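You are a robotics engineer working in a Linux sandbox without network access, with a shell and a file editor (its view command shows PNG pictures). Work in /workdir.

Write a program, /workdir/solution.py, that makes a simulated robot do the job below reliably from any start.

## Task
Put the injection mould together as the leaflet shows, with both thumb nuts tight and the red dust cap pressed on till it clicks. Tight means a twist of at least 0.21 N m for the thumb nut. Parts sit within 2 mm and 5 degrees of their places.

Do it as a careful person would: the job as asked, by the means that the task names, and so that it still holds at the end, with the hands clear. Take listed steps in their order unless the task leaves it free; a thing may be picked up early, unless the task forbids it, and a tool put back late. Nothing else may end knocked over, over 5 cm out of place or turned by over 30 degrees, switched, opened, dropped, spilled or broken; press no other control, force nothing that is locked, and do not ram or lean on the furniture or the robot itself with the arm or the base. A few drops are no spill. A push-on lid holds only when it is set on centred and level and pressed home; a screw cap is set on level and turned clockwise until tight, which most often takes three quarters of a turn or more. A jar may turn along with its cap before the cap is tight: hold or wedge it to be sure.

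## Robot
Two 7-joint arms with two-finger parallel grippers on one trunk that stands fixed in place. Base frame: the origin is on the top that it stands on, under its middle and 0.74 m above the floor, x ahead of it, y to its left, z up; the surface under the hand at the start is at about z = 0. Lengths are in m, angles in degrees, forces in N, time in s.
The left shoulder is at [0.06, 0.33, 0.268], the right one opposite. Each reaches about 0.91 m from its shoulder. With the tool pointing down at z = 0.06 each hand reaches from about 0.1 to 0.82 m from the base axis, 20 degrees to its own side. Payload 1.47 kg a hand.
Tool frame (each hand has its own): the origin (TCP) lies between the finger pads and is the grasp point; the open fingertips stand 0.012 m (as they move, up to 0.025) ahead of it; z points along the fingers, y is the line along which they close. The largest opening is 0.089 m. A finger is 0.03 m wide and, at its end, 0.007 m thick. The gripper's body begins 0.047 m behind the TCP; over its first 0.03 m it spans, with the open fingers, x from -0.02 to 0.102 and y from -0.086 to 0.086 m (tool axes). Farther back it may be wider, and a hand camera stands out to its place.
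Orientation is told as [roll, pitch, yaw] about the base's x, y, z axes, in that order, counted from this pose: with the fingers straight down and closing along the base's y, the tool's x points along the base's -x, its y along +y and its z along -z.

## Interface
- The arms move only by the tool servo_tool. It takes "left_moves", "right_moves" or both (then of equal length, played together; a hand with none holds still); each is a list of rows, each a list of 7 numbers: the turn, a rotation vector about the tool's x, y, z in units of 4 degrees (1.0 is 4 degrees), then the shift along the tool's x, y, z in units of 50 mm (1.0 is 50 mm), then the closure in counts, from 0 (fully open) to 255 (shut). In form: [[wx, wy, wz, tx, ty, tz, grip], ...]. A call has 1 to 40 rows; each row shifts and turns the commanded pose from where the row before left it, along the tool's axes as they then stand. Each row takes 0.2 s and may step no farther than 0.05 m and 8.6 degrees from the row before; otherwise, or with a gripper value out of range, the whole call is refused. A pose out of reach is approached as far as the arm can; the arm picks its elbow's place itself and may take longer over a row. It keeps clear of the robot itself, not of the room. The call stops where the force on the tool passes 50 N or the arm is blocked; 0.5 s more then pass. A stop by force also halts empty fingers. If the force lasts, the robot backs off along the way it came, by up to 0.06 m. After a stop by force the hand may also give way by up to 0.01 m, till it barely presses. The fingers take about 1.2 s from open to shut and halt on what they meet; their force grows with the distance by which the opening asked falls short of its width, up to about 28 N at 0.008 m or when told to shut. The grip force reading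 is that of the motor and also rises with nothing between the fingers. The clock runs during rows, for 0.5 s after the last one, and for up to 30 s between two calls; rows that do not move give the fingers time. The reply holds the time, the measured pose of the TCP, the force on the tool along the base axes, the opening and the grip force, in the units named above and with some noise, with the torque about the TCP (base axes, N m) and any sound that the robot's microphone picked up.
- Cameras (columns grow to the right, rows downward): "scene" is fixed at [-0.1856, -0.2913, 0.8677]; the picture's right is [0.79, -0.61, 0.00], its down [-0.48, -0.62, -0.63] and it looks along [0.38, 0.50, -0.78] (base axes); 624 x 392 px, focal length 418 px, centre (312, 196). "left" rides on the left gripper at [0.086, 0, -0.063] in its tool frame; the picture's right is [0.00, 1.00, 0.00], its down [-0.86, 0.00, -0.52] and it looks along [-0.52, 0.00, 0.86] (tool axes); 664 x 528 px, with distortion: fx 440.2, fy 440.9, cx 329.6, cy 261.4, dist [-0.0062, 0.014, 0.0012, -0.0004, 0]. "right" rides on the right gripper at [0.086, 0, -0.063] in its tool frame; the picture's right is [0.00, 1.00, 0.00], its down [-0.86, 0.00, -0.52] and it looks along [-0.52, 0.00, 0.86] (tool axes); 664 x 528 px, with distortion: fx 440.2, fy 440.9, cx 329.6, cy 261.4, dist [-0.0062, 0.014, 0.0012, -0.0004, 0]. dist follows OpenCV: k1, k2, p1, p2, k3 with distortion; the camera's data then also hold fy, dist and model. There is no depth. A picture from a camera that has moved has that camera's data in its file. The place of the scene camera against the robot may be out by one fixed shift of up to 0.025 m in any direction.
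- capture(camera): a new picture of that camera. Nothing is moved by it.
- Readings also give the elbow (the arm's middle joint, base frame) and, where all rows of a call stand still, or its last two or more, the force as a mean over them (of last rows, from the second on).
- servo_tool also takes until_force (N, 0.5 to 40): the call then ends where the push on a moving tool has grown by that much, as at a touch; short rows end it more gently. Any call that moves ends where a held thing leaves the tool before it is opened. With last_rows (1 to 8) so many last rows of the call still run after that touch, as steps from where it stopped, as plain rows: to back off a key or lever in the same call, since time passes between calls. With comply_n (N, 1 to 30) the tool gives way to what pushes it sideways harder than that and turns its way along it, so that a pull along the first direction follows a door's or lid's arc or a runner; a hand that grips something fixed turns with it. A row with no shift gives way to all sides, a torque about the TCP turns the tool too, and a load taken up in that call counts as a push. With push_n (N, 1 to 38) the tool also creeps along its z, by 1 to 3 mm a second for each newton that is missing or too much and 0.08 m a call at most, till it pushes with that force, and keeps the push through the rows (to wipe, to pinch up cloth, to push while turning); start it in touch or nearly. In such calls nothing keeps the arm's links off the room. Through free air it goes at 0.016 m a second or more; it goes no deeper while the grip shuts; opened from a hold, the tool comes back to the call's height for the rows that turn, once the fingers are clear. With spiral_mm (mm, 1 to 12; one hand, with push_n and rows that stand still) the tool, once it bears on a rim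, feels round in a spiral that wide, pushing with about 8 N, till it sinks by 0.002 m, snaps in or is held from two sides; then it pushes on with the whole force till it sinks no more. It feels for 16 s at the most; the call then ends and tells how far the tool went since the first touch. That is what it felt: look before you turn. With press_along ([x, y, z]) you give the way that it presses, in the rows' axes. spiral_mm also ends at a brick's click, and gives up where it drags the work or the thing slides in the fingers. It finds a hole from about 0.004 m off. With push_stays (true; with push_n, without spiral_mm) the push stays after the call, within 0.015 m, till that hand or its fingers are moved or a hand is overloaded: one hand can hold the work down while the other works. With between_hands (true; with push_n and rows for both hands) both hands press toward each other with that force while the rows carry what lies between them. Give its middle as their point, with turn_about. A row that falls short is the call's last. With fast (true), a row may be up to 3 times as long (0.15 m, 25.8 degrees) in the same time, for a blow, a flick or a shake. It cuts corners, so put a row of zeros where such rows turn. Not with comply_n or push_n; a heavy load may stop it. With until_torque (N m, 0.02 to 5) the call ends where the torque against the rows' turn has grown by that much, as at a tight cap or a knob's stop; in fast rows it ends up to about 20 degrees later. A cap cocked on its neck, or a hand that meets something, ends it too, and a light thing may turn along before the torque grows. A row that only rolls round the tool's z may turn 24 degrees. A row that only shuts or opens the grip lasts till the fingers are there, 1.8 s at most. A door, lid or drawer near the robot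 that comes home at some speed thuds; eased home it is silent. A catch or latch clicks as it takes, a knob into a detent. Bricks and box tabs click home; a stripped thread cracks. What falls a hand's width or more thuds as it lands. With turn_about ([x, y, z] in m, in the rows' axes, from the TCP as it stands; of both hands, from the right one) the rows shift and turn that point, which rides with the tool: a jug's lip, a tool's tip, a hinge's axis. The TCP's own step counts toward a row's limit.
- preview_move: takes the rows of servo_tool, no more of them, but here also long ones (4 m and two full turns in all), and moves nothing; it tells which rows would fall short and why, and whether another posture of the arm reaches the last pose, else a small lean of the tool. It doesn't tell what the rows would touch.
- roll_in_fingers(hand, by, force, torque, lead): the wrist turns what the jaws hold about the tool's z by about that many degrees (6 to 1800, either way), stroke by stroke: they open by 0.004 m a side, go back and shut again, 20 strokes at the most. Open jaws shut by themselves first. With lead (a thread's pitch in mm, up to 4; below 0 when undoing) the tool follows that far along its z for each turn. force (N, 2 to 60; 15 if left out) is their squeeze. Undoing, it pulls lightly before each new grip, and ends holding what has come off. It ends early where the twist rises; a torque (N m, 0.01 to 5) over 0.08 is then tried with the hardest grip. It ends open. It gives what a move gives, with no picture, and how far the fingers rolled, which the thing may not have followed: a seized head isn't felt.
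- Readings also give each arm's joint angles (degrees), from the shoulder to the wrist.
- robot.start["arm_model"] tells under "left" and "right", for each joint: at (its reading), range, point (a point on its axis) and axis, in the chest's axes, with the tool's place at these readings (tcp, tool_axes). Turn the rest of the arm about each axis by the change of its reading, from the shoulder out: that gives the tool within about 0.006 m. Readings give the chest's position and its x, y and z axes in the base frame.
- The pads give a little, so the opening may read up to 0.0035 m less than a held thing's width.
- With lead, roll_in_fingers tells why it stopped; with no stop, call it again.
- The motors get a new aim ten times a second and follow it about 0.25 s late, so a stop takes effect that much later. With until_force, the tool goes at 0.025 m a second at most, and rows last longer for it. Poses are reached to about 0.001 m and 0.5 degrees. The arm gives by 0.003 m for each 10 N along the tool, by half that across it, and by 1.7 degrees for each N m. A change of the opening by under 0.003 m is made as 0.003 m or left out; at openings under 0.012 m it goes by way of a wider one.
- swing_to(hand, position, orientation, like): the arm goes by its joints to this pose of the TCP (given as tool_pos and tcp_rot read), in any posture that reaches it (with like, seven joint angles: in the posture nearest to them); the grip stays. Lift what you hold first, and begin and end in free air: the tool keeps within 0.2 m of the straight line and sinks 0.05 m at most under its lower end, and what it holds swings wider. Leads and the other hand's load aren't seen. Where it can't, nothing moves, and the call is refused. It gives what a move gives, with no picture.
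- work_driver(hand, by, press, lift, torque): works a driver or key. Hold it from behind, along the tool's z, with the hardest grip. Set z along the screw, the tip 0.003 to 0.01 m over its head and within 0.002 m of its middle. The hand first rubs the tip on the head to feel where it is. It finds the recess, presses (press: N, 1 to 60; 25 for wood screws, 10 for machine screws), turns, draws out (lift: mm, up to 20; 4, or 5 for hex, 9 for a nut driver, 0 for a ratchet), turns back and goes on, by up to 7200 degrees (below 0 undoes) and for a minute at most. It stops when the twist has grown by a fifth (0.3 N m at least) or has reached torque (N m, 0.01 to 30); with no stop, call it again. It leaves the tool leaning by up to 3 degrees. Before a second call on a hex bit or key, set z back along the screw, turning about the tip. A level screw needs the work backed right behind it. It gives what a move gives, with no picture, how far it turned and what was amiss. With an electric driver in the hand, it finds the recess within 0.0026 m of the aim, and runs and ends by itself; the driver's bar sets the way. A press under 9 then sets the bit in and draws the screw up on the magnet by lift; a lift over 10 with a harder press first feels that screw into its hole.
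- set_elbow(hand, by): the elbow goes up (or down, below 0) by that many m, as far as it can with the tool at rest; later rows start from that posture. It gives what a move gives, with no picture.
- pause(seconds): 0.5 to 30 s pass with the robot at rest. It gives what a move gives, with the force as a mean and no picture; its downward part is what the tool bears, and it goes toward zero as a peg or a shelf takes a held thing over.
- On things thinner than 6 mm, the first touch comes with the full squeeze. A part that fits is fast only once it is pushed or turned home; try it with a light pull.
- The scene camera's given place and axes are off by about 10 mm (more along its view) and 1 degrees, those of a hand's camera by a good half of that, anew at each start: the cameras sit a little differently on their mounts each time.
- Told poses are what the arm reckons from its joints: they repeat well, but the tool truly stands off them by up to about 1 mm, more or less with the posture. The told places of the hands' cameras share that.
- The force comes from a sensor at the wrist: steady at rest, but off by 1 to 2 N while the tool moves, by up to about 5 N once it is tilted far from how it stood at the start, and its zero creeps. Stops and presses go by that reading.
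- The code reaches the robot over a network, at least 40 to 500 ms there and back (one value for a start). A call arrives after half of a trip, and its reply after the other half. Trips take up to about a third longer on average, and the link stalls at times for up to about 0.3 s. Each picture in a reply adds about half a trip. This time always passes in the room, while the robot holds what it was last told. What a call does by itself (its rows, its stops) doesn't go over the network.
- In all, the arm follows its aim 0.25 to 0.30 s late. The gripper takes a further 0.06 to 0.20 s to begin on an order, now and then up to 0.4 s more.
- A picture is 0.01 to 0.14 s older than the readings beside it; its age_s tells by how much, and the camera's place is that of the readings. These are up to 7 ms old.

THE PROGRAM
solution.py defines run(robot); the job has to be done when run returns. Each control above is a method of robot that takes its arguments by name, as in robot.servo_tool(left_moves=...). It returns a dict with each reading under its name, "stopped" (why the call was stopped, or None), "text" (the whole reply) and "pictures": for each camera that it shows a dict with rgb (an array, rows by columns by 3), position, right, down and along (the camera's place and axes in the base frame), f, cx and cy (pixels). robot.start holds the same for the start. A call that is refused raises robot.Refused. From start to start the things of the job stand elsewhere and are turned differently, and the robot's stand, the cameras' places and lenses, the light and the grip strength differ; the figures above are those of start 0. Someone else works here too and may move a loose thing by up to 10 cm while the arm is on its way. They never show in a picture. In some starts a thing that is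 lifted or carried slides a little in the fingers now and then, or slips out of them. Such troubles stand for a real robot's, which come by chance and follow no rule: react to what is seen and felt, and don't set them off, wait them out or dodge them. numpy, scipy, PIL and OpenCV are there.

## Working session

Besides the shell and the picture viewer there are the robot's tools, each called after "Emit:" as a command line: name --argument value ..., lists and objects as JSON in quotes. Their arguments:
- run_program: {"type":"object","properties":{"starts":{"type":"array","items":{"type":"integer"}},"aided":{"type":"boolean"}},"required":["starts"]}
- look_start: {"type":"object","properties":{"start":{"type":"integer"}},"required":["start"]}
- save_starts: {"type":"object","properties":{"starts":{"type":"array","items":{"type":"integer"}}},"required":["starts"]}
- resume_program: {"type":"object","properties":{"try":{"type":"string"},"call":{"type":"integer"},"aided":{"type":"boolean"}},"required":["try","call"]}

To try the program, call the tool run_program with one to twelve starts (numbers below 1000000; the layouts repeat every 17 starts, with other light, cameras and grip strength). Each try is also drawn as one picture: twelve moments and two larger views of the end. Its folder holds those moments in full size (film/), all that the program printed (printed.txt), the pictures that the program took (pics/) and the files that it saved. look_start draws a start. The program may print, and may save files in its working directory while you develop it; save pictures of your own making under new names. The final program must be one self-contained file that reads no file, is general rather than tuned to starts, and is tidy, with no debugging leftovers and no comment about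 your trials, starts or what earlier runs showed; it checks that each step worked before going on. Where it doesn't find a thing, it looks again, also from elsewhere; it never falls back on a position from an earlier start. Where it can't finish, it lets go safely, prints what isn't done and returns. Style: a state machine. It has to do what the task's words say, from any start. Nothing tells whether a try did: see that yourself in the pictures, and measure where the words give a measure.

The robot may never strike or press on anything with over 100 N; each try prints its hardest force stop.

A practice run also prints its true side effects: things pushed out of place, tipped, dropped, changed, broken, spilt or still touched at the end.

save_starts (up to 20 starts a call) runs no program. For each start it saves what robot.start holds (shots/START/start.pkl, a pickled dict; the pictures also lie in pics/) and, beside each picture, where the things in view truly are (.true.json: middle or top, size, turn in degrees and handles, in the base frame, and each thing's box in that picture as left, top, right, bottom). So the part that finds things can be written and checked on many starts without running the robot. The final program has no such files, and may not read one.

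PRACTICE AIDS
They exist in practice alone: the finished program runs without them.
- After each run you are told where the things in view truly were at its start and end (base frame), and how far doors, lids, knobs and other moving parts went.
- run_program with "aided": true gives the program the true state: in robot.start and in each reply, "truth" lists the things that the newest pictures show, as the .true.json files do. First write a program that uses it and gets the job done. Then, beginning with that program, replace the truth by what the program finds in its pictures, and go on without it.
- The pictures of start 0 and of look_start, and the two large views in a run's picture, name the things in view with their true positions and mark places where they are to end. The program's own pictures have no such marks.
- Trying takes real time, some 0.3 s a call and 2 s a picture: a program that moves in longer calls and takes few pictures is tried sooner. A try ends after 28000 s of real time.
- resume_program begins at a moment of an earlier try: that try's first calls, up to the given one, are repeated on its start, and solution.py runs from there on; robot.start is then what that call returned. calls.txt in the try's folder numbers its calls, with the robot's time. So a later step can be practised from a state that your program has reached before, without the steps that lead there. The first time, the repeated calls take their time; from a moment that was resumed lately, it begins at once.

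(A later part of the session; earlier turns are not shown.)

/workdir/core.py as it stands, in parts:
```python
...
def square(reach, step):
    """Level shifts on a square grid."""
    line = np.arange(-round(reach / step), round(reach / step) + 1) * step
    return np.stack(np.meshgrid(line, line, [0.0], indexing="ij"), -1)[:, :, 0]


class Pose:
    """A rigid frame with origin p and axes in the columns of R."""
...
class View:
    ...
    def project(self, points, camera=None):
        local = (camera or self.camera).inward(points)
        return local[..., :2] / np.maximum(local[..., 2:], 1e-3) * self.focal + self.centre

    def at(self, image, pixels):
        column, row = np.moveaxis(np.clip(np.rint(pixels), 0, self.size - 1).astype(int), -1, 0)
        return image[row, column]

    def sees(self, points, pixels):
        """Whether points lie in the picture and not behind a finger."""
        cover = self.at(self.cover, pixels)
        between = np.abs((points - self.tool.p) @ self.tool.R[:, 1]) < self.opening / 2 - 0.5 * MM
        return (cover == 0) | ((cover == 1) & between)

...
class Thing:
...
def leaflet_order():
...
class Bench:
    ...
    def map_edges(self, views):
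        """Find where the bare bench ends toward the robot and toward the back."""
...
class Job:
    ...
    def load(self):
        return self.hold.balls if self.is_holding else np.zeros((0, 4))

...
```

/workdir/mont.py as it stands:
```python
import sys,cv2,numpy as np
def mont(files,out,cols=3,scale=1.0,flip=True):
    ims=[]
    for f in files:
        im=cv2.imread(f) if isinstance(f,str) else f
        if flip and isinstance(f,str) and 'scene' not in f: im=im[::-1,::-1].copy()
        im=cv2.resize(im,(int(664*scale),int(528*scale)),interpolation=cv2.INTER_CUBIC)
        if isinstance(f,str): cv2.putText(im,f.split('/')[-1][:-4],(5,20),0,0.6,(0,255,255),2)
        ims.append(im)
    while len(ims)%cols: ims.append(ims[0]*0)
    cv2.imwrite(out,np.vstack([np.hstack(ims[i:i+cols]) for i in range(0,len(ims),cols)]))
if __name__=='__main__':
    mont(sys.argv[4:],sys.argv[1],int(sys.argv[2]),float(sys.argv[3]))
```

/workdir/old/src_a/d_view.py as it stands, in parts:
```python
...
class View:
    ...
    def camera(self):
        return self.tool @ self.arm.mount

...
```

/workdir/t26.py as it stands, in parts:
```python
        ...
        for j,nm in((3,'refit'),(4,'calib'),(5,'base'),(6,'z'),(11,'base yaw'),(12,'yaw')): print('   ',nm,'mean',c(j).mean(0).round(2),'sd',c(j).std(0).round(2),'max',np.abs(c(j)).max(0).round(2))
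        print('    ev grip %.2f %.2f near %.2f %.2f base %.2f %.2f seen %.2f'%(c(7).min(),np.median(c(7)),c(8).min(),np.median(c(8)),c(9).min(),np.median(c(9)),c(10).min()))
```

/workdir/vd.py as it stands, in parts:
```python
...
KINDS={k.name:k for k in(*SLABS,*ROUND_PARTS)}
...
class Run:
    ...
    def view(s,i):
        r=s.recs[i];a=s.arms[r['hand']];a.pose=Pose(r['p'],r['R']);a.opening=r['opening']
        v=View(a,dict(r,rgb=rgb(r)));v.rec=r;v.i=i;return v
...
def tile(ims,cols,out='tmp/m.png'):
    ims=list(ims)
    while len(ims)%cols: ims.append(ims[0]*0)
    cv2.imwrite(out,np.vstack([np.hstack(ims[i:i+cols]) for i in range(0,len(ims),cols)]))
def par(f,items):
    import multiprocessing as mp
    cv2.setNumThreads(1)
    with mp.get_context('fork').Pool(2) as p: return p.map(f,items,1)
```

```bash
cd /workdir && cat tail.py mk.sh ed.py vd.py show.py
```

```text
# ---- development only: logging and recording ----
import sys, pickle, time, traceback, os
np.set_printoptions(suppress=True, precision=1, linewidth=200)
KINDS = {k.name: k for k in (*SLABS, *ROUND_PARTS)}
class Spy:
    def __init__(s, robot): s.r = robot; s.start = robot.start; s.Refused = robot.Refused; s.n = 0; s.t = 0; s.truth = None; s.job = None
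    def __getattr__(s, n):
        def f(**kw):
            s.n += 1
            try: r = getattr(s.r, n)(**kw)
            except s.Refused as e: print('   REFUSED', s.n, n, str(e)[:200]); raise
            s.t = r.get('time_s', s.t); s.last = r
            if n == 'capture':
                a = s.job.arms[kw['camera']]; s.truth = r.get('truth')
                s.job.recs.append(dict({k: v for k, v in r['pictures'][a.hand].items() if k != 'rgb'}, call=s.n, hand=a.hand, p=a.pose.p, R=a.pose.R, q=a.q, opening=a.opening, truth=s.truth, tag=s.job.tag))
            if r.get('heard'): print('   HEARD', s.n, n, r['heard'])
            if n == 'preview_move' and 'fall short' in r['text']: print('   PREVIEW', r['text'][:250].replace('\n', ' '))
            opts = {k: v for k, v in kw.items() if k in ('push_n', 'until_force', 'by')}
            if r.get('stopped') or 'push_n' in kw or n == 'roll_in_fingers':
                h = s.job.arm.hand; j = s.job
                print('   call', s.n, n, opts, (r.get('stopped') or '')[:75], 'tcp', (np.array(r[h + '_tool_pos']) - (j.arm.base.p if j.arm.base else 0)) * 1e3, 'F', r[h + '_contact_force'],
                      [l[:110] for l in r['text'].split('chest axes')[-1].split('\n')[1:] if not l.startswith('stopped') and 'truth' not in l])
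            return r
        return f
def desc(r):
    R = r.tool.R; return f"{r.hand} hd {np.degrees(np.arctan2(R[0,1],-R[1,1])):.0f} lean {np.degrees(np.arctan2(-R[2,0],-R[2,2])):.0f} c {r.cost:.2f}"
def pack(t): return t.kind.name, t.pose.p, t.pose.R
_gauge, _settle = gauge_height, settle
def gauge_height(kind, pose, views, *a):
    p, s = _gauge(kind, pose, views, *a); print('   gauge', kind.name, len(views), (p.p - pose.p) * 1e3, '%.2f' % s); return p, s
class DevJob(Job):
    def __init__(s, robot):
        super().__init__(robot); robot.job = s; s.recs = []; s.snaps = []; s.tag = ''
        for st in State:
            if st is not State.DONE: setattr(s, st.name.lower(), s.logged(st, getattr(s, st.name.lower())))
    def snap(s, st):
        b = s.bench
        s.snaps.append(dict(state=st.name, call=s.robot.n, rec=len(s.recs), seat=s.seats.index(s.seat) if s.seat else None, hand=s.arm.hand, loose=[pack(t) for t in b.loose],
            fitted={s.seats.index(k): pack(t) for k, t in b.fitted.items()}, base=b.base and (b.base.p, b.base.R), front=b.front, backdrop=dict(b.backdrop.__dict__),
            arms={h: dict(mount=(a.mount.p, a.mount.R), base=a.base and (a.base.p, a.base.R), bench_tone=a.bench_tone, counts=a.counts) for h, a in s.arms.items()}))
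    def vs_truth(s, kind, middle):
        ts = [t for t in s.robot.truth or [] if t['name'] == kind.name]
        if not ts: return ''
        t = min(ts, key=lambda t: np.linalg.norm(t['centre'] - middle)); return f" | truth-est {(t['centre'] - middle) * 1e3} tilt {t['tilt']}"
    def logged(s, st, f):
        def g():
            s.tag = st.name.lower() + ' ' + (s.seat.kind.name if s.seat else ''); s.snap(st); t0 = time.process_time(); before = list(s.bench.loose)
            if st is not State.CHOOSE: print(f'{s.robot.n} {s.robot.t:.0f}s pic{len(s.recs)} {st.name}')
            nxt = f()
            if st is State.CHOOSE and nxt is State.APPROACH: print(f'== {s.seat.kind.name} {s.thing.middle * 1e3} tilt {np.degrees(s.thing.pose.tilt):.0f} {desc(s.reach)} {"" if s.hold.seat else "SHIFT"} cpu {time.process_time() - t0:.0f}')
            if st is State.CALIBRATE: print('  ', [(a.base.p[:2] * 1e3, np.degrees(a.base.heading).round(2), (a.mount.p - CAMERA_MOUNT.p) * 1e3) for a in s.arms.values()])
            if st in (State.TAKE_STOCK, State.SEARCH): print('   new', ' '.join(f'{t.kind.name}{t.middle * 1e3}/{np.degrees(t.pose.tilt):.0f}' for t in s.bench.loose if t not in before), 'gone', [t.kind.name for t in before if t not in s.bench.loose], 'missing', [k for k in KINDS if s.bench.missing(KINDS[k])], f'cpu {time.process_time() - t0:.0f}')
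            if st is State.APPROACH and s.robot.truth: print('  ', s.vs_truth(s.thing.kind, s.thing.middle))
            if st in (State.GRASP, State.CARRY): print('   held', s.hold.pose.p * 1e3, 'open %.1f' % (s.arm.opening * 1e3), desc(s.reach), s.vs_truth(s.hold.kind, s.held_pose().outward(s.hold.kind.middle)))
            if st is State.VERIFY and s.robot.truth: print('  ', s.vs_truth(s.seat.kind, s.bench.fitted[s.seat].middle))
            return nxt
        return g
def run(robot, Class=None):
    real = sys.stdout; sys.stdout = open('log.txt', 'w', buffering=1); job = (Class or DevJob)(Spy(robot))
    try: job.run()
    except Exception: traceback.print_exc(file=sys.stdout); raise
    finally:
        pickle.dump(dict(recs=job.recs, snaps=job.snaps, base=job.bench.base and job.bench.base.p), open('data.pkl', 'wb'))
        sys.stdout = real; print(open('log.txt').read().strip().split('\n')[-1], 'setbacks', sum(job.setbacks.values()))
cd /workdir; sh build.sh
if [ "$1" = final ]; then cp core.py solution.py; else cat core.py tail.py $2 > solution.py; fi
python3 -c "import solution"
def sub(f,a,b):
    f=f if '/' in f or f=='tail.py' else __import__('glob').glob(f'/workdir/src/{f}_*.py')[0]
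    s=open(f).read();assert s.count(a)==1,(f,a,s.count(a));open(f,'w').write(s.replace(a,b))
def between(f,a,b,new):
    f=__import__('glob').glob(f'/workdir/src/{f}_*.py')[0];s=open(f).read();i=s.index(a);j=s.index(b,i);open(f,'w').write(s[:i]+new+s[j:])
from core import *
from ds import load,rgb
import os,pickle,time,sys
np.set_printoptions(suppress=True,precision=2,linewidth=190)
RUNS=['007_start1','007_start2','009_start4','009_start5']+[f'009_start{i}' for i in range(7,17)]
KINDS={k.name:k for k in(*SLABS,*ROUND_PARTS)}
class FakeArm:
    def __init__(s,h): s.hand=h;s.mount=CAMERA_MOUNT
class Run:
    def __init__(s,name,cal=True):
        s.name=name;d=load(name);s.recs=d['recs'];s.base=d['base'];s.arms={h:FakeArm(h) for h in('left','right')}
        for h,a in s.arms.items():
            f=f'tmp/cal_{name}_{h}.pkl'
            if cal and os.path.exists(f): s.arms[h].__dict__.update(pickle.load(open(f,'rb')))
    def view(s,i):
        r=s.recs[i];a=s.arms[r['hand']];a.pose=Pose(r['p'],r['R']);a.opening=r['opening']
        v=View(a,dict(r,rgb=rgb(r)));v.rec=r;v.i=i;return v
    def idx(s,tag,hand=None): return [i for i,r in enumerate(s.recs) if r['tag'].startswith(tag) and hand in(None,r['hand'])]
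    def views(s,tag,hand=None): return [s.view(i) for i in s.idx(tag,hand)]
def tpose(t): return Pose(lifted(t['centre'],t['foot_top_z'][0]),spin(2,np.radians(t['yaw']+90)))
def target(v):
    name=v.rec['tag'].split(' ',1)[1];ts=[t for t in v.rec['truth'] if t['name']==name]
    if not ts: return name,None,None
    t=min(ts,key=lambda t:np.hypot(*(np.array(t['centre'])-v.tool.p)[:2]))
    return name,t,tpose(t)
def draw(v,items,crop=None,sc=2,others=()):
    im=cv2.resize(v.rgb[...,::-1],None,fx=sc,fy=sc,interpolation=cv2.INTER_CUBIC);allp=[]
    for sh,pose in items:
        P,T=sh.outline(pose,v.camera.p,others);P=pose.outward(P);px=v.project(P);ok=v.sees(P,px);allp.append(px)
        for p,o in zip(px,ok): cv2.circle(im,tuple(int(c) for c in np.clip((p+.5)*sc-.5,-1e4,1e4)*8),6,(0,255,0) if o else (0,0,255),-1,cv2.LINE_AA,3)
    if crop:
        c=(allp[0].mean(0)+.5)*sc;im=cv2.getRectSubPix(im,(crop,crop),(float(int(c[0]))+.5,float(int(c[1]))+.5))
    return im[::-1,::-1].copy()
def tile(ims,cols,out='tmp/m.png'):
    ims=list(ims)
    while len(ims)%cols: ims.append(ims[0]*0)
    cv2.imwrite(out,np.vstack([np.hstack(ims[i:i+cols]) for i in range(0,len(ims),cols)]))
def par(f,items):
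    import multiprocessing as mp
    cv2.setNumThreads(1)
    with mp.get_context('fork').Pool(2) as p: return p.map(f,items,1)
import sys,pickle,cv2,numpy as np
from mont import mont
from ds import *
d=load(sys.argv[1])
if len(sys.argv)==2: print(' '.join(f"{i}:{r['hand'][0]}{r['tag'].replace(' ','_')}" for i,r in enumerate(d['recs'])));sys.exit()
ims=[]
for i in [int(a) for a in sys.argv[4:]]:
    r=d['recs'][i];im=rgb(r)[::-1,::-1,::-1].copy();cv2.putText(im,f"{i} {r['tag']}",(5,20),0,0.6,(0,255,255),2);ims.append(im)
mont(ims,'tmp/m.png',int(sys.argv[2]),float(sys.argv[3]))
```

```bash
cd /workdir && cat ds.py; for s in 0 1 4 7 8 9 10 11 13 14 15 16; do echo "--- $s"; grep -E "HEARD|PRESS|^[a-z_]+: |REFUSED|PREVIEW|SHIFT|50 N" runs/010_start$s/log.txt | cut -c1-170 | head -24; done
```

```text
import pickle,cv2,glob,numpy as np
def load(run):
    d=pickle.load(open(f'runs/{run}/data.pkl','rb'))
    files=sorted([f for f in glob.glob(f'runs/{run}/pics/*.png') if '/000_' not in f and 'scene' not in f],key=lambda f:int(f.split('/')[-1].split('_')[0]))
    assert len(files)==len(d['recs']),(len(files),len(d['recs']))
    for r,f in zip(d['recs'],files): r['file']=f
    return d
def rgb(r): return r['rgb'] if 'rgb' in r else cv2.imread(r['file'])[...,::-1].copy()
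--- 0
carry: stopped in row 5 (left hand): the held thing left the tool; the commanded pose is now the measured one
recover: the thumb nut is not in the fingers
grasp: the thumb nut is not in the fingers
approach: the thumb nut is no longer where it was
approach: the thumb nut is no longer where it was
--- 1
525 1119s pic89 PRESS
   HEARD 531 servo_tool snap
--- 4
grasp: the core insert is not in the fingers
544 1141s pic96 PRESS
   HEARD 549 servo_tool snap
--- 7
480 1051s pic90 PRESS
   HEARD 485 servo_tool snap
--- 8
498 1019s pic88 PRESS
   HEARD 503 servo_tool snap
--- 9
   HEARD 247 swing_to thud
carry: stopped (left hand): the held thing left the tool; the commanded pose is now the measured one
recover: the guide pillar is not in the fingers
verify: the guide pillar is not in its seat
== guide pillar [331.2  30.7   6. ] tilt 90 right hd 43 lean 32 c 4.76 SHIFT cpu 0
   HEARD 573 servo_tool snap
576 1281s pic102 PRESS
--- 10
   HEARD 530 servo_tool snap
534 1213s pic90 PRESS
--- 11
carry: stopped in row 5 (left hand): the held thing left the tool; the commanded pose is now the measured one
recover: the core pin is not in the fingers
   REFUSED 421 swing_to it found no way there; nothing moved
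approach: it found no way there; nothing moved
538 1126s pic94 PRESS
   HEARD 543 servo_tool snap
--- 13
499 1103s pic90 PRESS
   HEARD 504 servo_tool snap
--- 14
   call 136 swing_to {} stopped (left hand): the force on the tool passed its limit at 50 N (the re tcp [178.7 911.1 282.7] F [-0.5, 0.3, 0.6] ['stops so far: 1, the hard
approach: stopped (left hand): the force on the tool passed its limit at 50 N (the readings are from after the stop); the commanded pose is now the measured one
   call 154 servo_tool {'until_force': 8.0} stopped in row 18 (right hand): the force on the tool changed by as much as tcp [ 0.6 28.7 75.6] F [0.3, -0.2, 1.2] ['stops so
   call 174 servo_tool {'until_force': 8.0} stopped in row 18 (right hand): the force on the tool changed by as much as tcp [  2.7 -25.7  75.7] F [0.4, -0.4, 1.5] ['stops
   call 198 servo_tool {'until_force': 8.0} stopped in row 9 (left hand): the force on the tool changed by as much as w tcp [15.9 56.  78.8] F [-0.8, -1.4, -0.9] ['stops 
   call 199 servo_tool {'push_n': 10} stopped in row 9 (left hand): it sank and bears again, or is held from two  tcp [14.6 57.  62.8] F [-0.8, -0.4, 2.0] ['stops so far:
   call 228 servo_tool {'until_force': 8.0} stopped in row 13 (right hand): the force on the tool changed by as much as tcp [ 15.5 -58.   66.5] F [0.4, 0.1, 0.4] ['stops 
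   call 257 servo_tool {'until_force': 8.0} stopped in row 13 (left hand): the force on the tool changed by as much as  tcp [-15.8  54.9  64. ] F [0.2, 0.0, 0.9] ['stops 
   call 296 servo_tool {'until_force': 8.0} stopped in row 13 (right hand): the force on the tool changed by as much as tcp [-17.1 -56.6  68.4] F [0.5, -0.5, 0.5] ['stops
   call 323 servo_tool {'until_force': 8.0} stopped in row 4 (left hand): the force on the tool changed by as much as w tcp [120.2 -64.2  37.7] F [-0.2, 1.0, 2.3] ['stops
grasp: something is in the way of the cavity plate
   call 363 servo_tool {'until_force': 8.0} stopped in row 4 (left hand): the force on the tool changed by as much as w tcp [173.5   6.1  27.2] F [-0.9, 0.1, 1.4] ['stops
grasp: something is in the way of the cavity plate
   call 410 servo_tool {'until_force': 8.0} stopped in row 19 (left hand): the force on the tool changed by as much as  tcp [ 0.1 -1.3 53.2] F [-0.1, 0.2, -3.7] ['stops s
   call 438 servo_tool {'until_force': 8.0} stopped in row 10 (right hand): the force on the tool changed by as much as tcp [-0.2 82.8 87.2] F [0.4, 0.2, 0.6] ['stops so 
   call 460 roll_in_fingers {'by': 1800}  tcp [ 0.2 83.3 85.7] F [0.4, 0.3, 0.5] ['stops so far: 1, the hardest at 50 N', 'fingers rolled: 910.0', 'strokes: 6']
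   call 469 roll_in_fingers {'by': 1800}  tcp [ 0.2 83.1 81.9] F [-0.2, 0.1, 0.7] ['stops so far: 1, the hardest at 50 N', 'fingers rolled: 910.0', 'strokes: 6']
   call 478 roll_in_fingers {'by': 1800} the twist at the wrist rose to the torque asked for tcp [ 0.1 82.8 81.1] F [0.2, -0.2, 0.9] ['stops so far: 1, the hardest at 50 
   call 509 servo_tool {'until_force': 8.0} stopped in row 10 (right hand): the force on the tool changed by as much as tcp [ -4.3 -83.3  90.4] F [0.3, 0.0, 0.5] ['stops 
tighten: no hand reaches the thumb nut
tighten: no hand reaches the thumb nut
tighten: no hand reaches the thumb nut
tighten: no hand reaches the thumb nut
tighten: no hand reaches the thumb nut
--- 15
grasp: the core insert is not in the fingers
   REFUSED 500 swing_to it found no way there; nothing moved
carry: it found no way there; nothing moved
   HEARD 562 swing_to thud
carry: stopped (right hand): the held thing left the tool; the commanded pose is now the measured one
recover: the dust cap is not in the fingers
insert: the dust cap does not go in
insert: the dust cap does not go in
insert: the dust cap does not go in
insert: the dust cap does not go in
insert: the dust cap does not go in
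insert: the dust cap does not go in
insert: the dust cap does not go in
--- 16
   HEARD 460 servo_tool snap
464 1141s pic89 PRESS
```

```bash
cd /workdir && sed -n 1,60p runs/010_start14/log.txt | cut -c1-260; echo; grep -n -A14 "^3[12][0-9] " runs/010_start14/log.txt | cut -c1-230 | head -50
```

```text
0 0s pic0 SURVEY
43 68s pic12 CALIBRATE
   [(array([ 230.1, -230.1]), np.float64(0.02), array([  0.6,  -3.2, -10.8])), (array([ 230.6, -229.8]), np.float64(-0.03), array([-7.4,  0.2, 11.2]))]
83 139s pic22 TAKE_STOCK
   new cavity plate[ 349.9 -293.9   10. ]/0 pillar block[210.7  54.6   8. ]/0 pin block[  78.2 -480.7    8. ]/0 dust cap[ 334.5 -631.3    6.2]/0 core insert[158.6 -76.9  16. ]/0 core insert[287.5  28.8  16. ]/0 sprue bush[ 160.8 -579.6   20. ]/0 thumb nut[ 270
== core insert [287.5  28.8  16. ] tilt 0 left hd 45 lean -0 c 0.64  cpu 1
83 139s pic22 APPROACH
    | truth-est [-0.2 -0.2  0. ] tilt 0
89 180s pic23 GRASP
   held [ 0.6 -0.4 45. ] open 24.8 left hd 45 lean -0 c 0.64  | truth-est [-0.1 -0.5 -0. ] tilt 0
93 188s pic24 CARRY
   gauge core insert 1 [-0.  -0.  -0.8] 0.72
   held [ 0.6 -0.4 45.8] open 23.5 left hd 90 lean -0 c 0.85  | truth-est [ 0.6  0.1 -0.2] tilt 0
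99 198s pic25 INSERT
   call 100 servo_tool {'until_force': 8.0} stopped in row 13 (left hand): the force on the tool changed by as much as  tcp [ 0.1 26.5 58.1] F [0.4, 0.1, -1.7] []
101 203s pic25 VERIFY
   gauge core insert 1 [-0.  -0.   0.5] 0.75
    | truth-est [-0.1  0.1  0. ] tilt 0
== core insert [158.6 -76.9  16. ] tilt 0 left hd -75 lean 12 c 1.41  cpu 3
104 206s pic26 APPROACH
    | truth-est [ 0.1 -0.2  0. ] tilt 0
110 217s pic27 GRASP
   held [12.9 -0.4 46.2] open 23.5 left hd -75 lean 12 c 1.41  | truth-est [-1.  -0.2 -0. ] tilt 0
114 226s pic28 CARRY
   gauge core insert 1 [ 0.  -0.  -0.2] 0.74
   held [12.9 -0.3 46.4] open 23.5 left hd 90 lean 12 c 1.37  | truth-est [-0.3  0.4  0.3] tilt 0
120 237s pic29 INSERT
   call 121 servo_tool {'until_force': 8.0} stopped in row 13 (left hand): the force on the tool changed by as much as  tcp [  0.3 -29.9  60.2] F [0.0, 0.1, -1.4] []
122 243s pic29 VERIFY
   gauge core insert 1 [-0.1 -0.   0.7] 0.74
    | truth-est [-0.1  0.1  0. ] tilt 0
== core pin [  79.3 -476.9   27. ] tilt 0 right hd -90 lean 26 c 1.57  cpu 2
125 245s pic30 APPROACH
   call 136 swing_to {} stopped (left hand): the force on the tool passed its limit at 50 N (the re tcp [178.7 911.1 282.7] F [-0.5, 0.3, 0.6] ['stops so far: 1, the hardest at 50 N']
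approach: stopped (left hand): the force on the tool passed its limit at 50 N (the readings are from after the stop); the commanded pose is now the measured one
136 266s pic30 RECOVER
== core pin [  79.3 -476.9   27. ] tilt 0 right hd -45 lean 32 c 1.87  cpu 4
137 268s pic30 APPROACH
    | truth-est [-0.5  0.3  0. ] tilt 0
143 280s pic31 GRASP
   held [33.2 -0.  54.2] open 7.6 right hd -45 lean 32 c 1.87  | truth-est [-0.4  0.7  0. ] tilt 1
147 287s pic32 CARRY
   gauge core pin 1 [-0.3 -1.3 -0. ] 0.77
   held [32.2  0.3 54.9] open 7.6 right hd 60 lean 32 c 0.62  | truth-est [ 0.   0.3 -0.3] tilt 1
153 297s pic33 INSERT
   call 154 servo_tool {'until_force': 8.0} stopped in row 18 (right hand): the force on the tool changed by as much as tcp [ 0.6 28.7 75.6] F [0.3, -0.2, 1.2] ['stops so far: 1, the hardest at 50 N']
155 303s pic33 VERIFY
   gauge core pin 1 [ 0.4 -0.3 -0.8] 0.71
    | truth-est [-0.1  0.1  0. ] tilt 0
== core pin [ 101.8 -439.    27. ] tilt 0 right hd -75 lean 32 c 1.81  cpu 2
158 306s pic34 APPROACH
    | truth-est [0.4 0.8 0. ] tilt 0
163 314s pic35 GRASP
   held [32.3  0.2 54.9] open 7.6 right hd -75 lean 32 c 1.81  | truth-est [-0.4  1.6  0. ] tilt 0
167 321s pic36 CARRY
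   gauge core pin 1 [-0.9 -0.5 -0. ] 0.79
   held [31.5  0.2 55.5] open 7.6 right hd 30 lean 32 c 0.63  | truth-est [-0.4  0.2 -0.2] tilt 0
173 330s pic37 INSERT
   call 174 servo_tool {'until_force': 8.0} stopped in row 18 (right hand): the force on the tool changed by as much as tcp [  2.7 -25.7  75.7] F [0.4, -0.4, 1.5] ['stops so far: 1, the hardest at 50 N']
175 337s pic37 VERIFY

120:322 613s pic57 GRASP
121-   call 323 servo_tool {'until_force': 8.0} stopped in row 4 (left hand): the force on the tool changed by as much as w tcp [120.2 -64.2  37.7] F [-0.2, 1.0, 2.3] ['stops so far: 1, the hardest at 50 N']
122-grasp: something is in the way of the cavity plate
123:323 618s pic57 RECOVER
124:325 621s pic57 SEARCH
125-   new cavity plate[ 404.8 -223.2   10. ]/0 gone [] missing [] cpu 4
126-== cavity plate [ 404.8 -223.2   10. ] tilt 0 left hd 88 lean -0 c 0.78  cpu 0
127-347 660s pic61 APPROACH
128-    | truth-est [0.1 0.1 0. ] tilt 0
129-362 692s pic62 GRASP
130-   call 363 servo_tool {'until_force': 8.0} stopped in row 4 (left hand): the force on the tool changed by as much as w tcp [173.5   6.1  27.2] F [-0.9, 0.1, 1.4] ['stops so far: 1, the hardest at 50 N']
131-grasp: something is in the way of the cavity plate
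132-363 698s pic62 RECOVER
133-365 701s pic62 SEARCH
134-   new cavity plate[ 404.8 -223.1   10. ]/0 gone [] missing [] cpu 3
135-== cavity plate [ 404.8 -223.1   10. ] tilt 0 left hd -92 lean -0 c 0.79  cpu 0
136-385 737s pic66 APPROACH
137-    | truth-est [ 0.4 -0.2  0. ] tilt 0
138-399 764s pic67 GRASP
```

View /workdir/runs/010_start14/film.png

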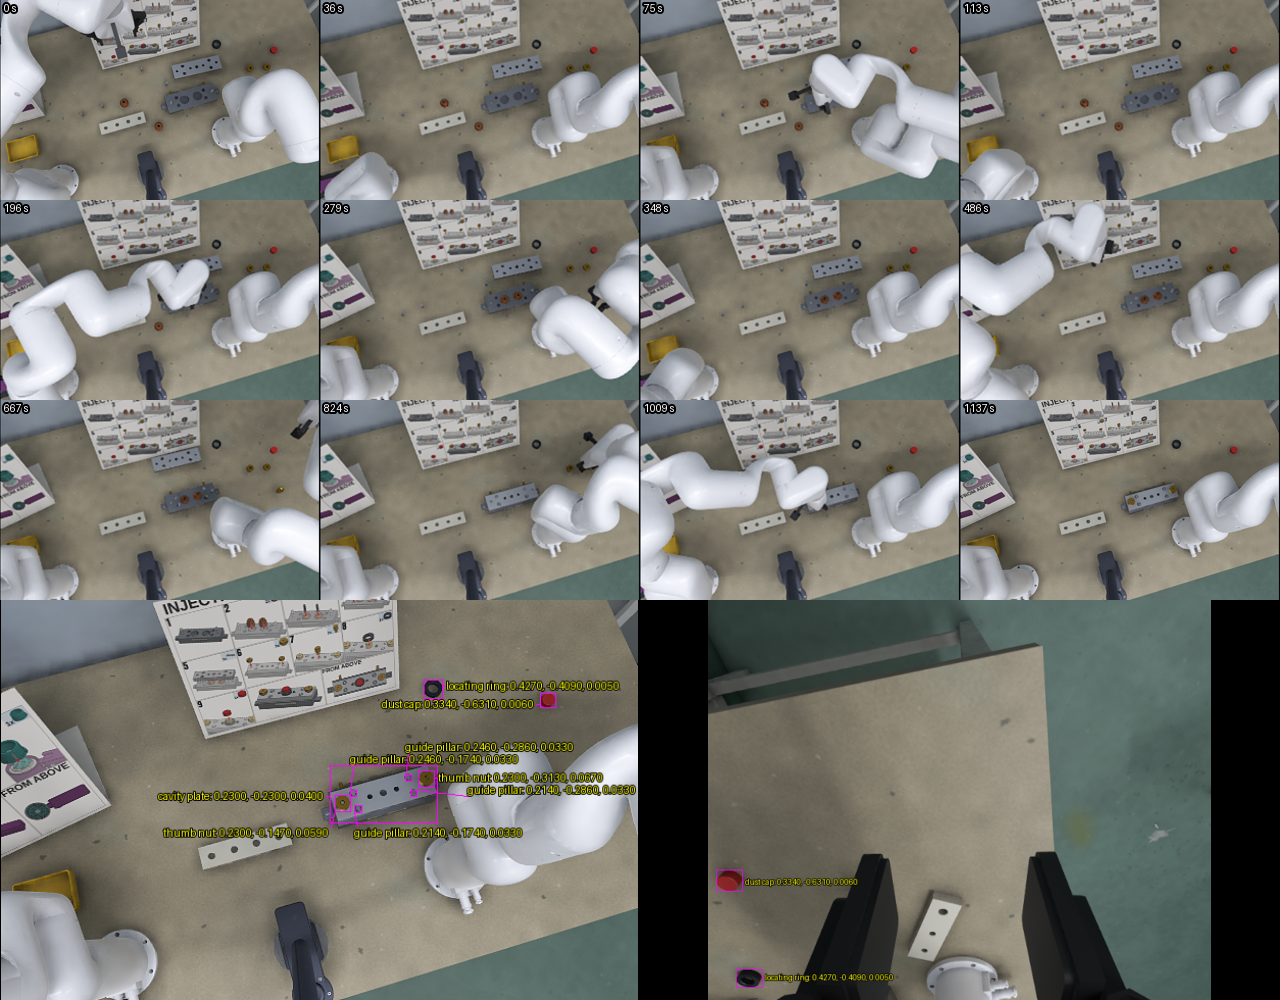

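```bash
cd /workdir && sed -n 125,138p runs/010_start14/calls.txt | cut -c1-260; python3 - <<'E'
import pickle,numpy as np
np.set_printoptions(suppress=True,precision=2,linewidth=200)
d=pickle.load(open('runs/010_start14/data.pkl','rb'))
s=d['snaps'][10];b=s['backdrop'];print(b['wall'],s['front']);print(np.c_[b['ys'],b['foot']][::5].T)
E
python3 show.py 010_start14 3 0.6 0 1 2 3 4 5
```

```text
125 245.4 s capture
126 249.1 s servo_tool
127 251.1 s swing_to
128 252.6 s swing_to
129 253.9 s swing_to
130 255.5 s swing_to
131 256.7 s swing_to
132 259.3 s swing_to
133 261.1 s swing_to
134 263.4 s swing_to
135 265.1 s swing_to
136 266.5 s swing_to
137 267.8 s pause
138 274.3 s swing_to
0.6775 -0.015
[[-0.8  -0.75 -0.7  -0.65 -0.6  -0.55 -0.5  -0.45 -0.4  -0.35 -0.3  -0.25 -0.2  -0.15 -0.1  -0.05  0.    0.05  0.1   0.15  0.2   0.25  0.3   0.35  0.4   0.45  0.5   0.55  0.6   0.65  0.7   0.75
   0.8   0.85  0.9 ]
 [ 0.55  0.55  0.67  0.65  0.63  0.62  0.62  0.63  0.65  0.67  0.45  0.45  0.45  0.46  0.46  0.45  0.45  0.46  0.6   0.67  0.63  0.63  0.63  0.4   0.4   0.4   0.4   0.4   0.4   0.4   0.4   0.4
   0.4   0.4   0.4 ]]
```

View /workdir/tmp/m.png

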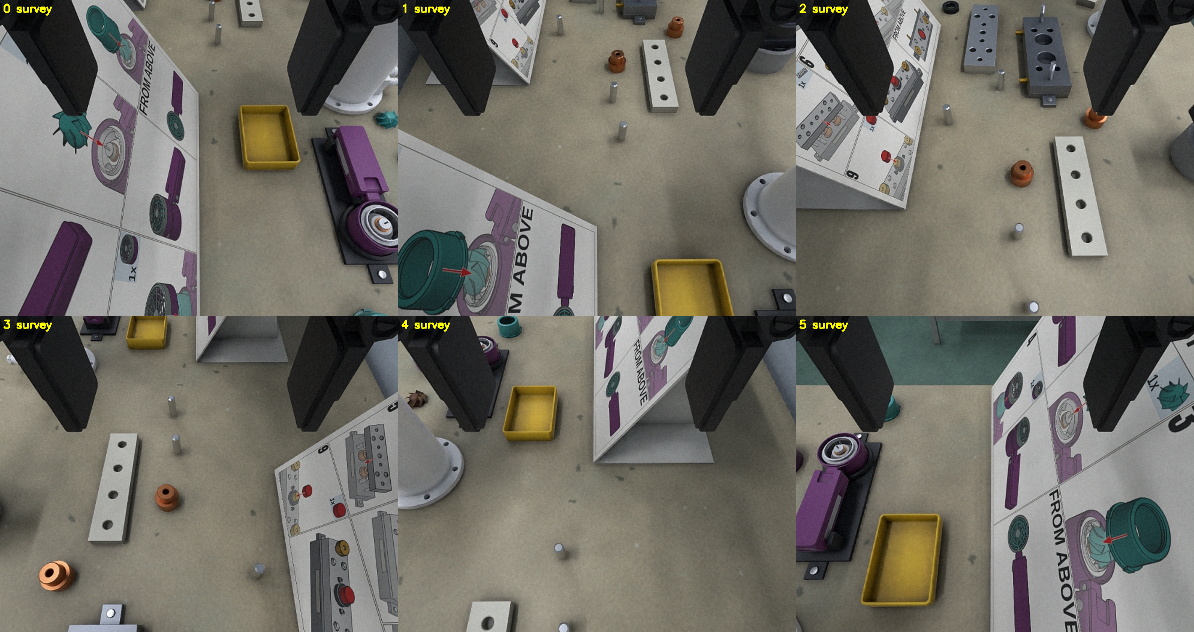

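```bash
cd /workdir && ls; ls shots | head -50; ls runs; python3 - <<'E'
import cv2,glob,numpy as np
ims=[]
for s in range(17):
    f=sorted(glob.glob(f'runs/0*_start{s}/film/*'))
    f=[x for x in f]
    if not f: print('none',s);continue
    last=sorted(glob.glob(f'runs/0*_start{s}'))[-1]
    fs=sorted(glob.glob(last+'/film/*'));print(s,last,len(fs),fs[3] if len(fs)>3 else fs)
E
```

```text
__pycache__
asm0.py
asm1.py
build.sh
core.py
dev.py
ds.py
ed.py
exp.py
expA.py
gather.py
mk.sh
mont.py
old
pics
runs
shots
show.py
shp.py
solution.py
src
start0
t1.py
t10.py
t11.py
t12.py
t13.py
t14.py
t15.py
t16.py
t17.py
t18.py
t19.py
t2.py
t20.py
t21.py
t22.py
t23.py
t24.py
t25.py
t26.py
t27.py
t28.py
t3.py
t4.py
t5.py
t6.py
t7.py
t8.py
t9.py
tail.py
tmp
vd.py
vis0.py
0
1
10
11
12
13
14
15
16
2
3
4
5
6
7
8
9
002_start0
003_start0
004_start6
005_start16
006_start6
007_start0
007_start1
007_start2
007_start3
008_start3
008_start5
008_start6
009_start10
009_start11
009_start12
009_start13
009_start14
009_start15
009_start16
009_start4
009_start5
009_start7
009_start8
009_start9
010_start0
010_start1
010_start10
010_start11
010_start13
010_start14
010_start15
010_start16
010_start4
010_start7
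010_start8
010_start9
0 runs/010_start0 12 runs/010_start0/film/03_128s.png
1 runs/010_start1 12 runs/010_start1/film/03_100s.png
2 runs/007_start2 12 runs/007_start2/film/03_95s.png
3 runs/008_start3 12 runs/008_start3/film/03_42s.png
4 runs/010_start4 12 runs/010_start4/film/03_102s.png
5 runs/009_start5 12 runs/009_start5/film/03_102s.png
6 runs/008_start6 12 runs/008_start6/film/03_44s.png
7 runs/010_start7 12 runs/010_start7/film/03_87s.png
8 runs/010_start8 12 runs/010_start8/film/03_87s.png
9 runs/010_start9 12 runs/010_start9/film/03_110s.png
10 runs/010_start10 12 runs/010_start10/film/03_102s.png
11 runs/010_start11 12 runs/010_start11/film/03_102s.png
12 runs/009_start12 12 runs/009_start12/film/03_106s.png
13 runs/010_start13 12 runs/010_start13/film/03_101s.png
14 runs/010_start14 12 runs/010_start14/film/03_113s.png
15 runs/010_start15 12 runs/010_start15/film/03_138s.png
16 runs/010_start16 12 runs/010_start16/film/03_106s.png
```

```bash
cd /workdir && python3 - <<'E'
import cv2,glob,numpy as np
from mont import mont
ims=[]
for s in range(17):
    last=sorted(glob.glob(f'runs/0*_start{s}'))[-1]
    fs=sorted(glob.glob(last+'/film/*'));im=cv2.imread(fs[3]);im=cv2.resize(im,(480,300));cv2.putText(im,str(s),(5,290),0,0.9,(0,255,255),2);ims.append(im)
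mont(ims,'tmp/m.png',4,1.0)
E
```

```text
(no output)
```

View /workdir/tmp/m.png

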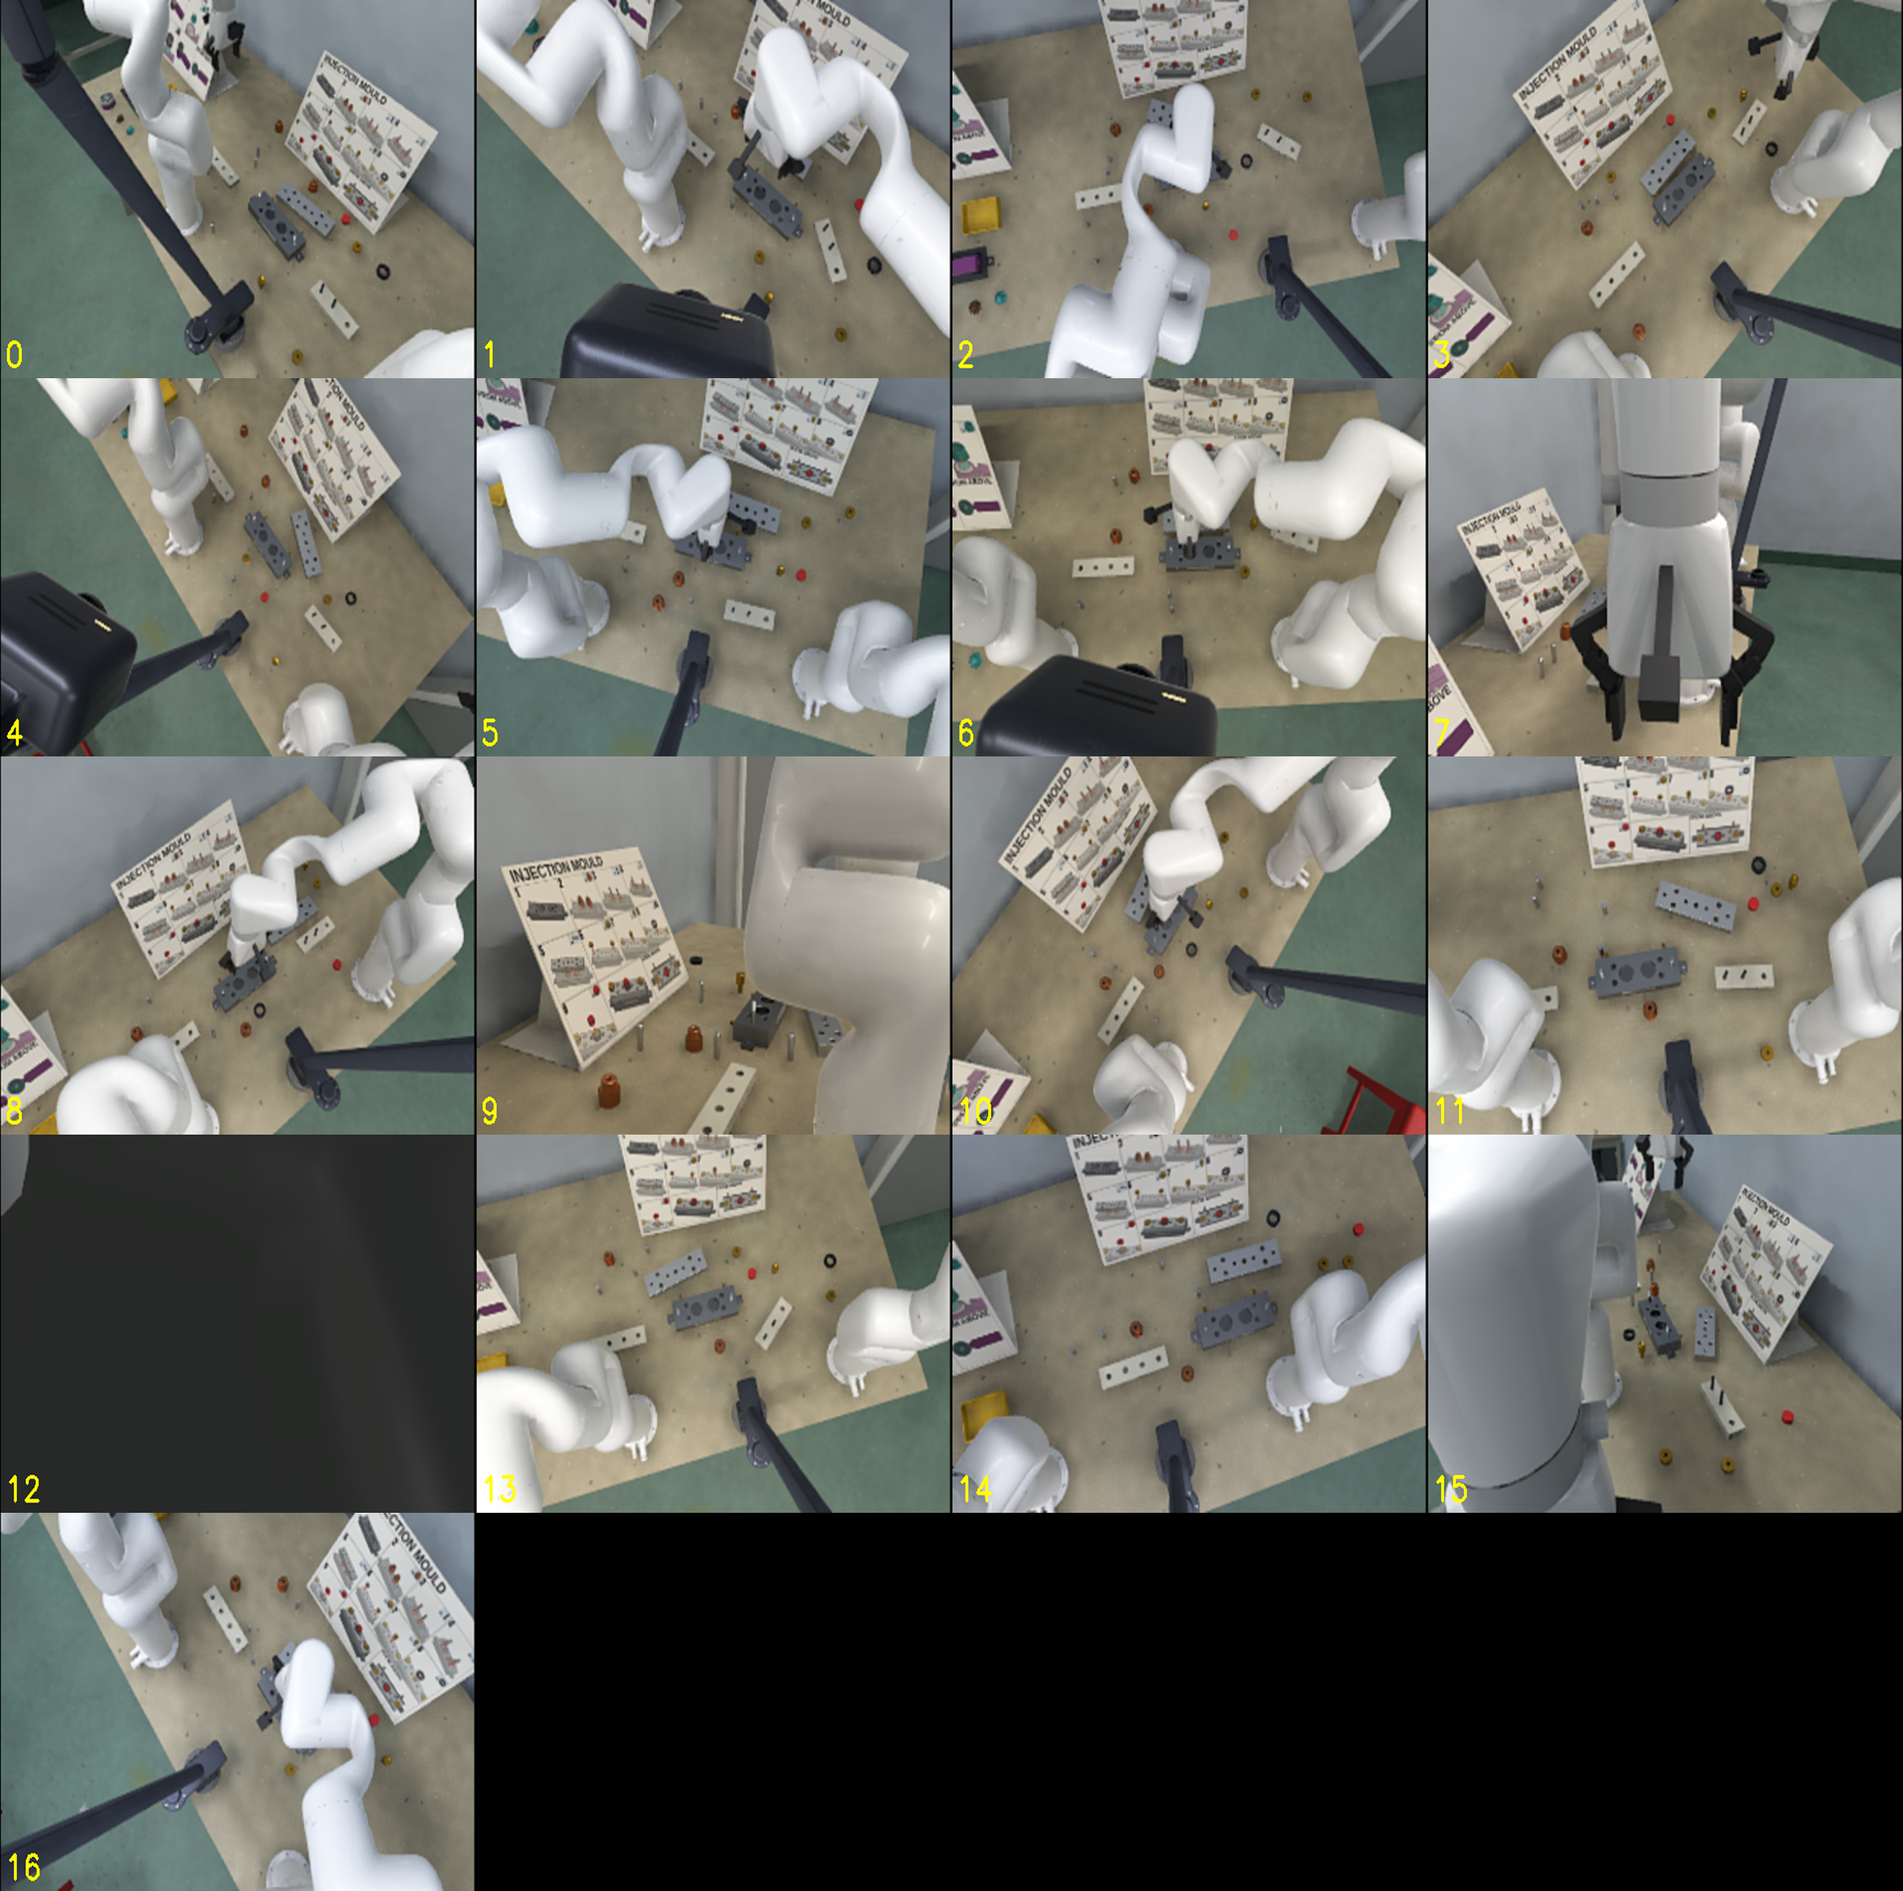

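```bash
cd /workdir && cat >> vd.py <<'E'
class Job10(Run):
    """A run of the full program, with its calibration and the bench as known at a snapshot."""
    def __init__(s,name):
        super().__init__(name,False);s.snaps=pickle.load(open(f'runs/{name}/data.pkl','rb'))['snaps']
        for h,a in s.snaps[-1]['arms'].items():
            s.arms[h].mount=Pose(*a['mount']);s.arms[h].bench_tone=a['bench_tone'];s.arms[h].base=a['base'] and Pose(*a['base'])
    def bench(s,k):
        sn=s.snaps[k];b=Bench();b.base=Pose(*sn['base']);b.front=sn['front'];b.backdrop.__dict__.update(sn['backdrop']);s.seats=leaflet_order()
        un=lambda t:Thing(KINDS[t[0]],Pose(t[1],t[2]))
        b.loose=[un(t) for t in sn['loose']];b.fitted={s.seats[i]:un(t) for i,t in sn['fitted'].items()};return b
    def snap_at(s,rec): return max(k for k,sn in enumerate(s.snaps) if sn['rec']<=rec)
R10=[f'010_start{i}' for i in (0,1,4,7,8,9,10,11,13,14,15,16)]
E
cat > t30.py <<'E'
from vd import *
r=Job10('010_start14')
def hit(v,px,axis,val):
    d=v.camera.R@np.r_[(np.array(px)-v.centre)/v.focal,1];return v.camera.p+d*(val-v.camera.p[axis])/d[axis]
def un(x,y): return (663-x/0.6,527-y/0.6)
v=r.view(4);c=hit(v,un(594-398,461-316),2,0);print('corner',c,'back',hit(v,un(713-398,462-316),2,0))
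for p in [(650,408),(700,360),(740,322)]: print(hit(v,un(p[0]-398,p[1]-316),1,c[1]))
v=r.view(3);c=hit(v,un(275,468-316),2,0);print('corner',c)
for p in [(340,434),(395,403)]: print(hit(v,un(p[0],p[1]-316),1,c[1]))
def one(name):
    r=Job10(name);b=r.bench(4);vs=[r.view(i) for i in range(r.snaps[4]['rec'])]
    G=square(0.9,0.004)[180:420]+(0,0.05,0);acc=np.zeros(G.shape);n=np.zeros(G.shape[:2])
    ims=[]
    for v in vs:
        px=v.project(G);ok=v.sees(G,px)&(np.linalg.norm(G-v.camera.p,axis=-1)<0.6);im=v.at(v.rgb,px).astype(float);im[~ok]=np.nan;ims.append(im)
    m=np.nan_to_num(np.nanmedian(ims,0)).astype(np.uint8)[...,::-1].copy()
    def pix(x,y): return int((y-G[0,0,1])/0.004),int((x-G[0,0,0])/0.004)
    b.map_edges(vs)
    for y,f in zip(b.backdrop.ys,b.backdrop.foot): cv2.circle(m,pix(f,y),1,(0,255,0),-1)
    m=m[::-1,::-1].copy();cv2.putText(m,name+' %.2f %.2f'%tuple(b.base.p[:2]),(5,15),0,0.5,(0,255,255));return m
import warnings;warnings.simplefilter('ignore')
tile(par(one,R10),3)
E
python3 t30.py
```

```text
corner [0.33 0.35 0.  ] back [0.52 0.35 0.  ]
[0.4  0.35 0.12]
[0.44 0.35 0.18]
[0.46 0.35 0.22]
corner [0.45 0.09 0.  ]
[0.52 0.09 0.08]
[0.56 0.09 0.14]
```

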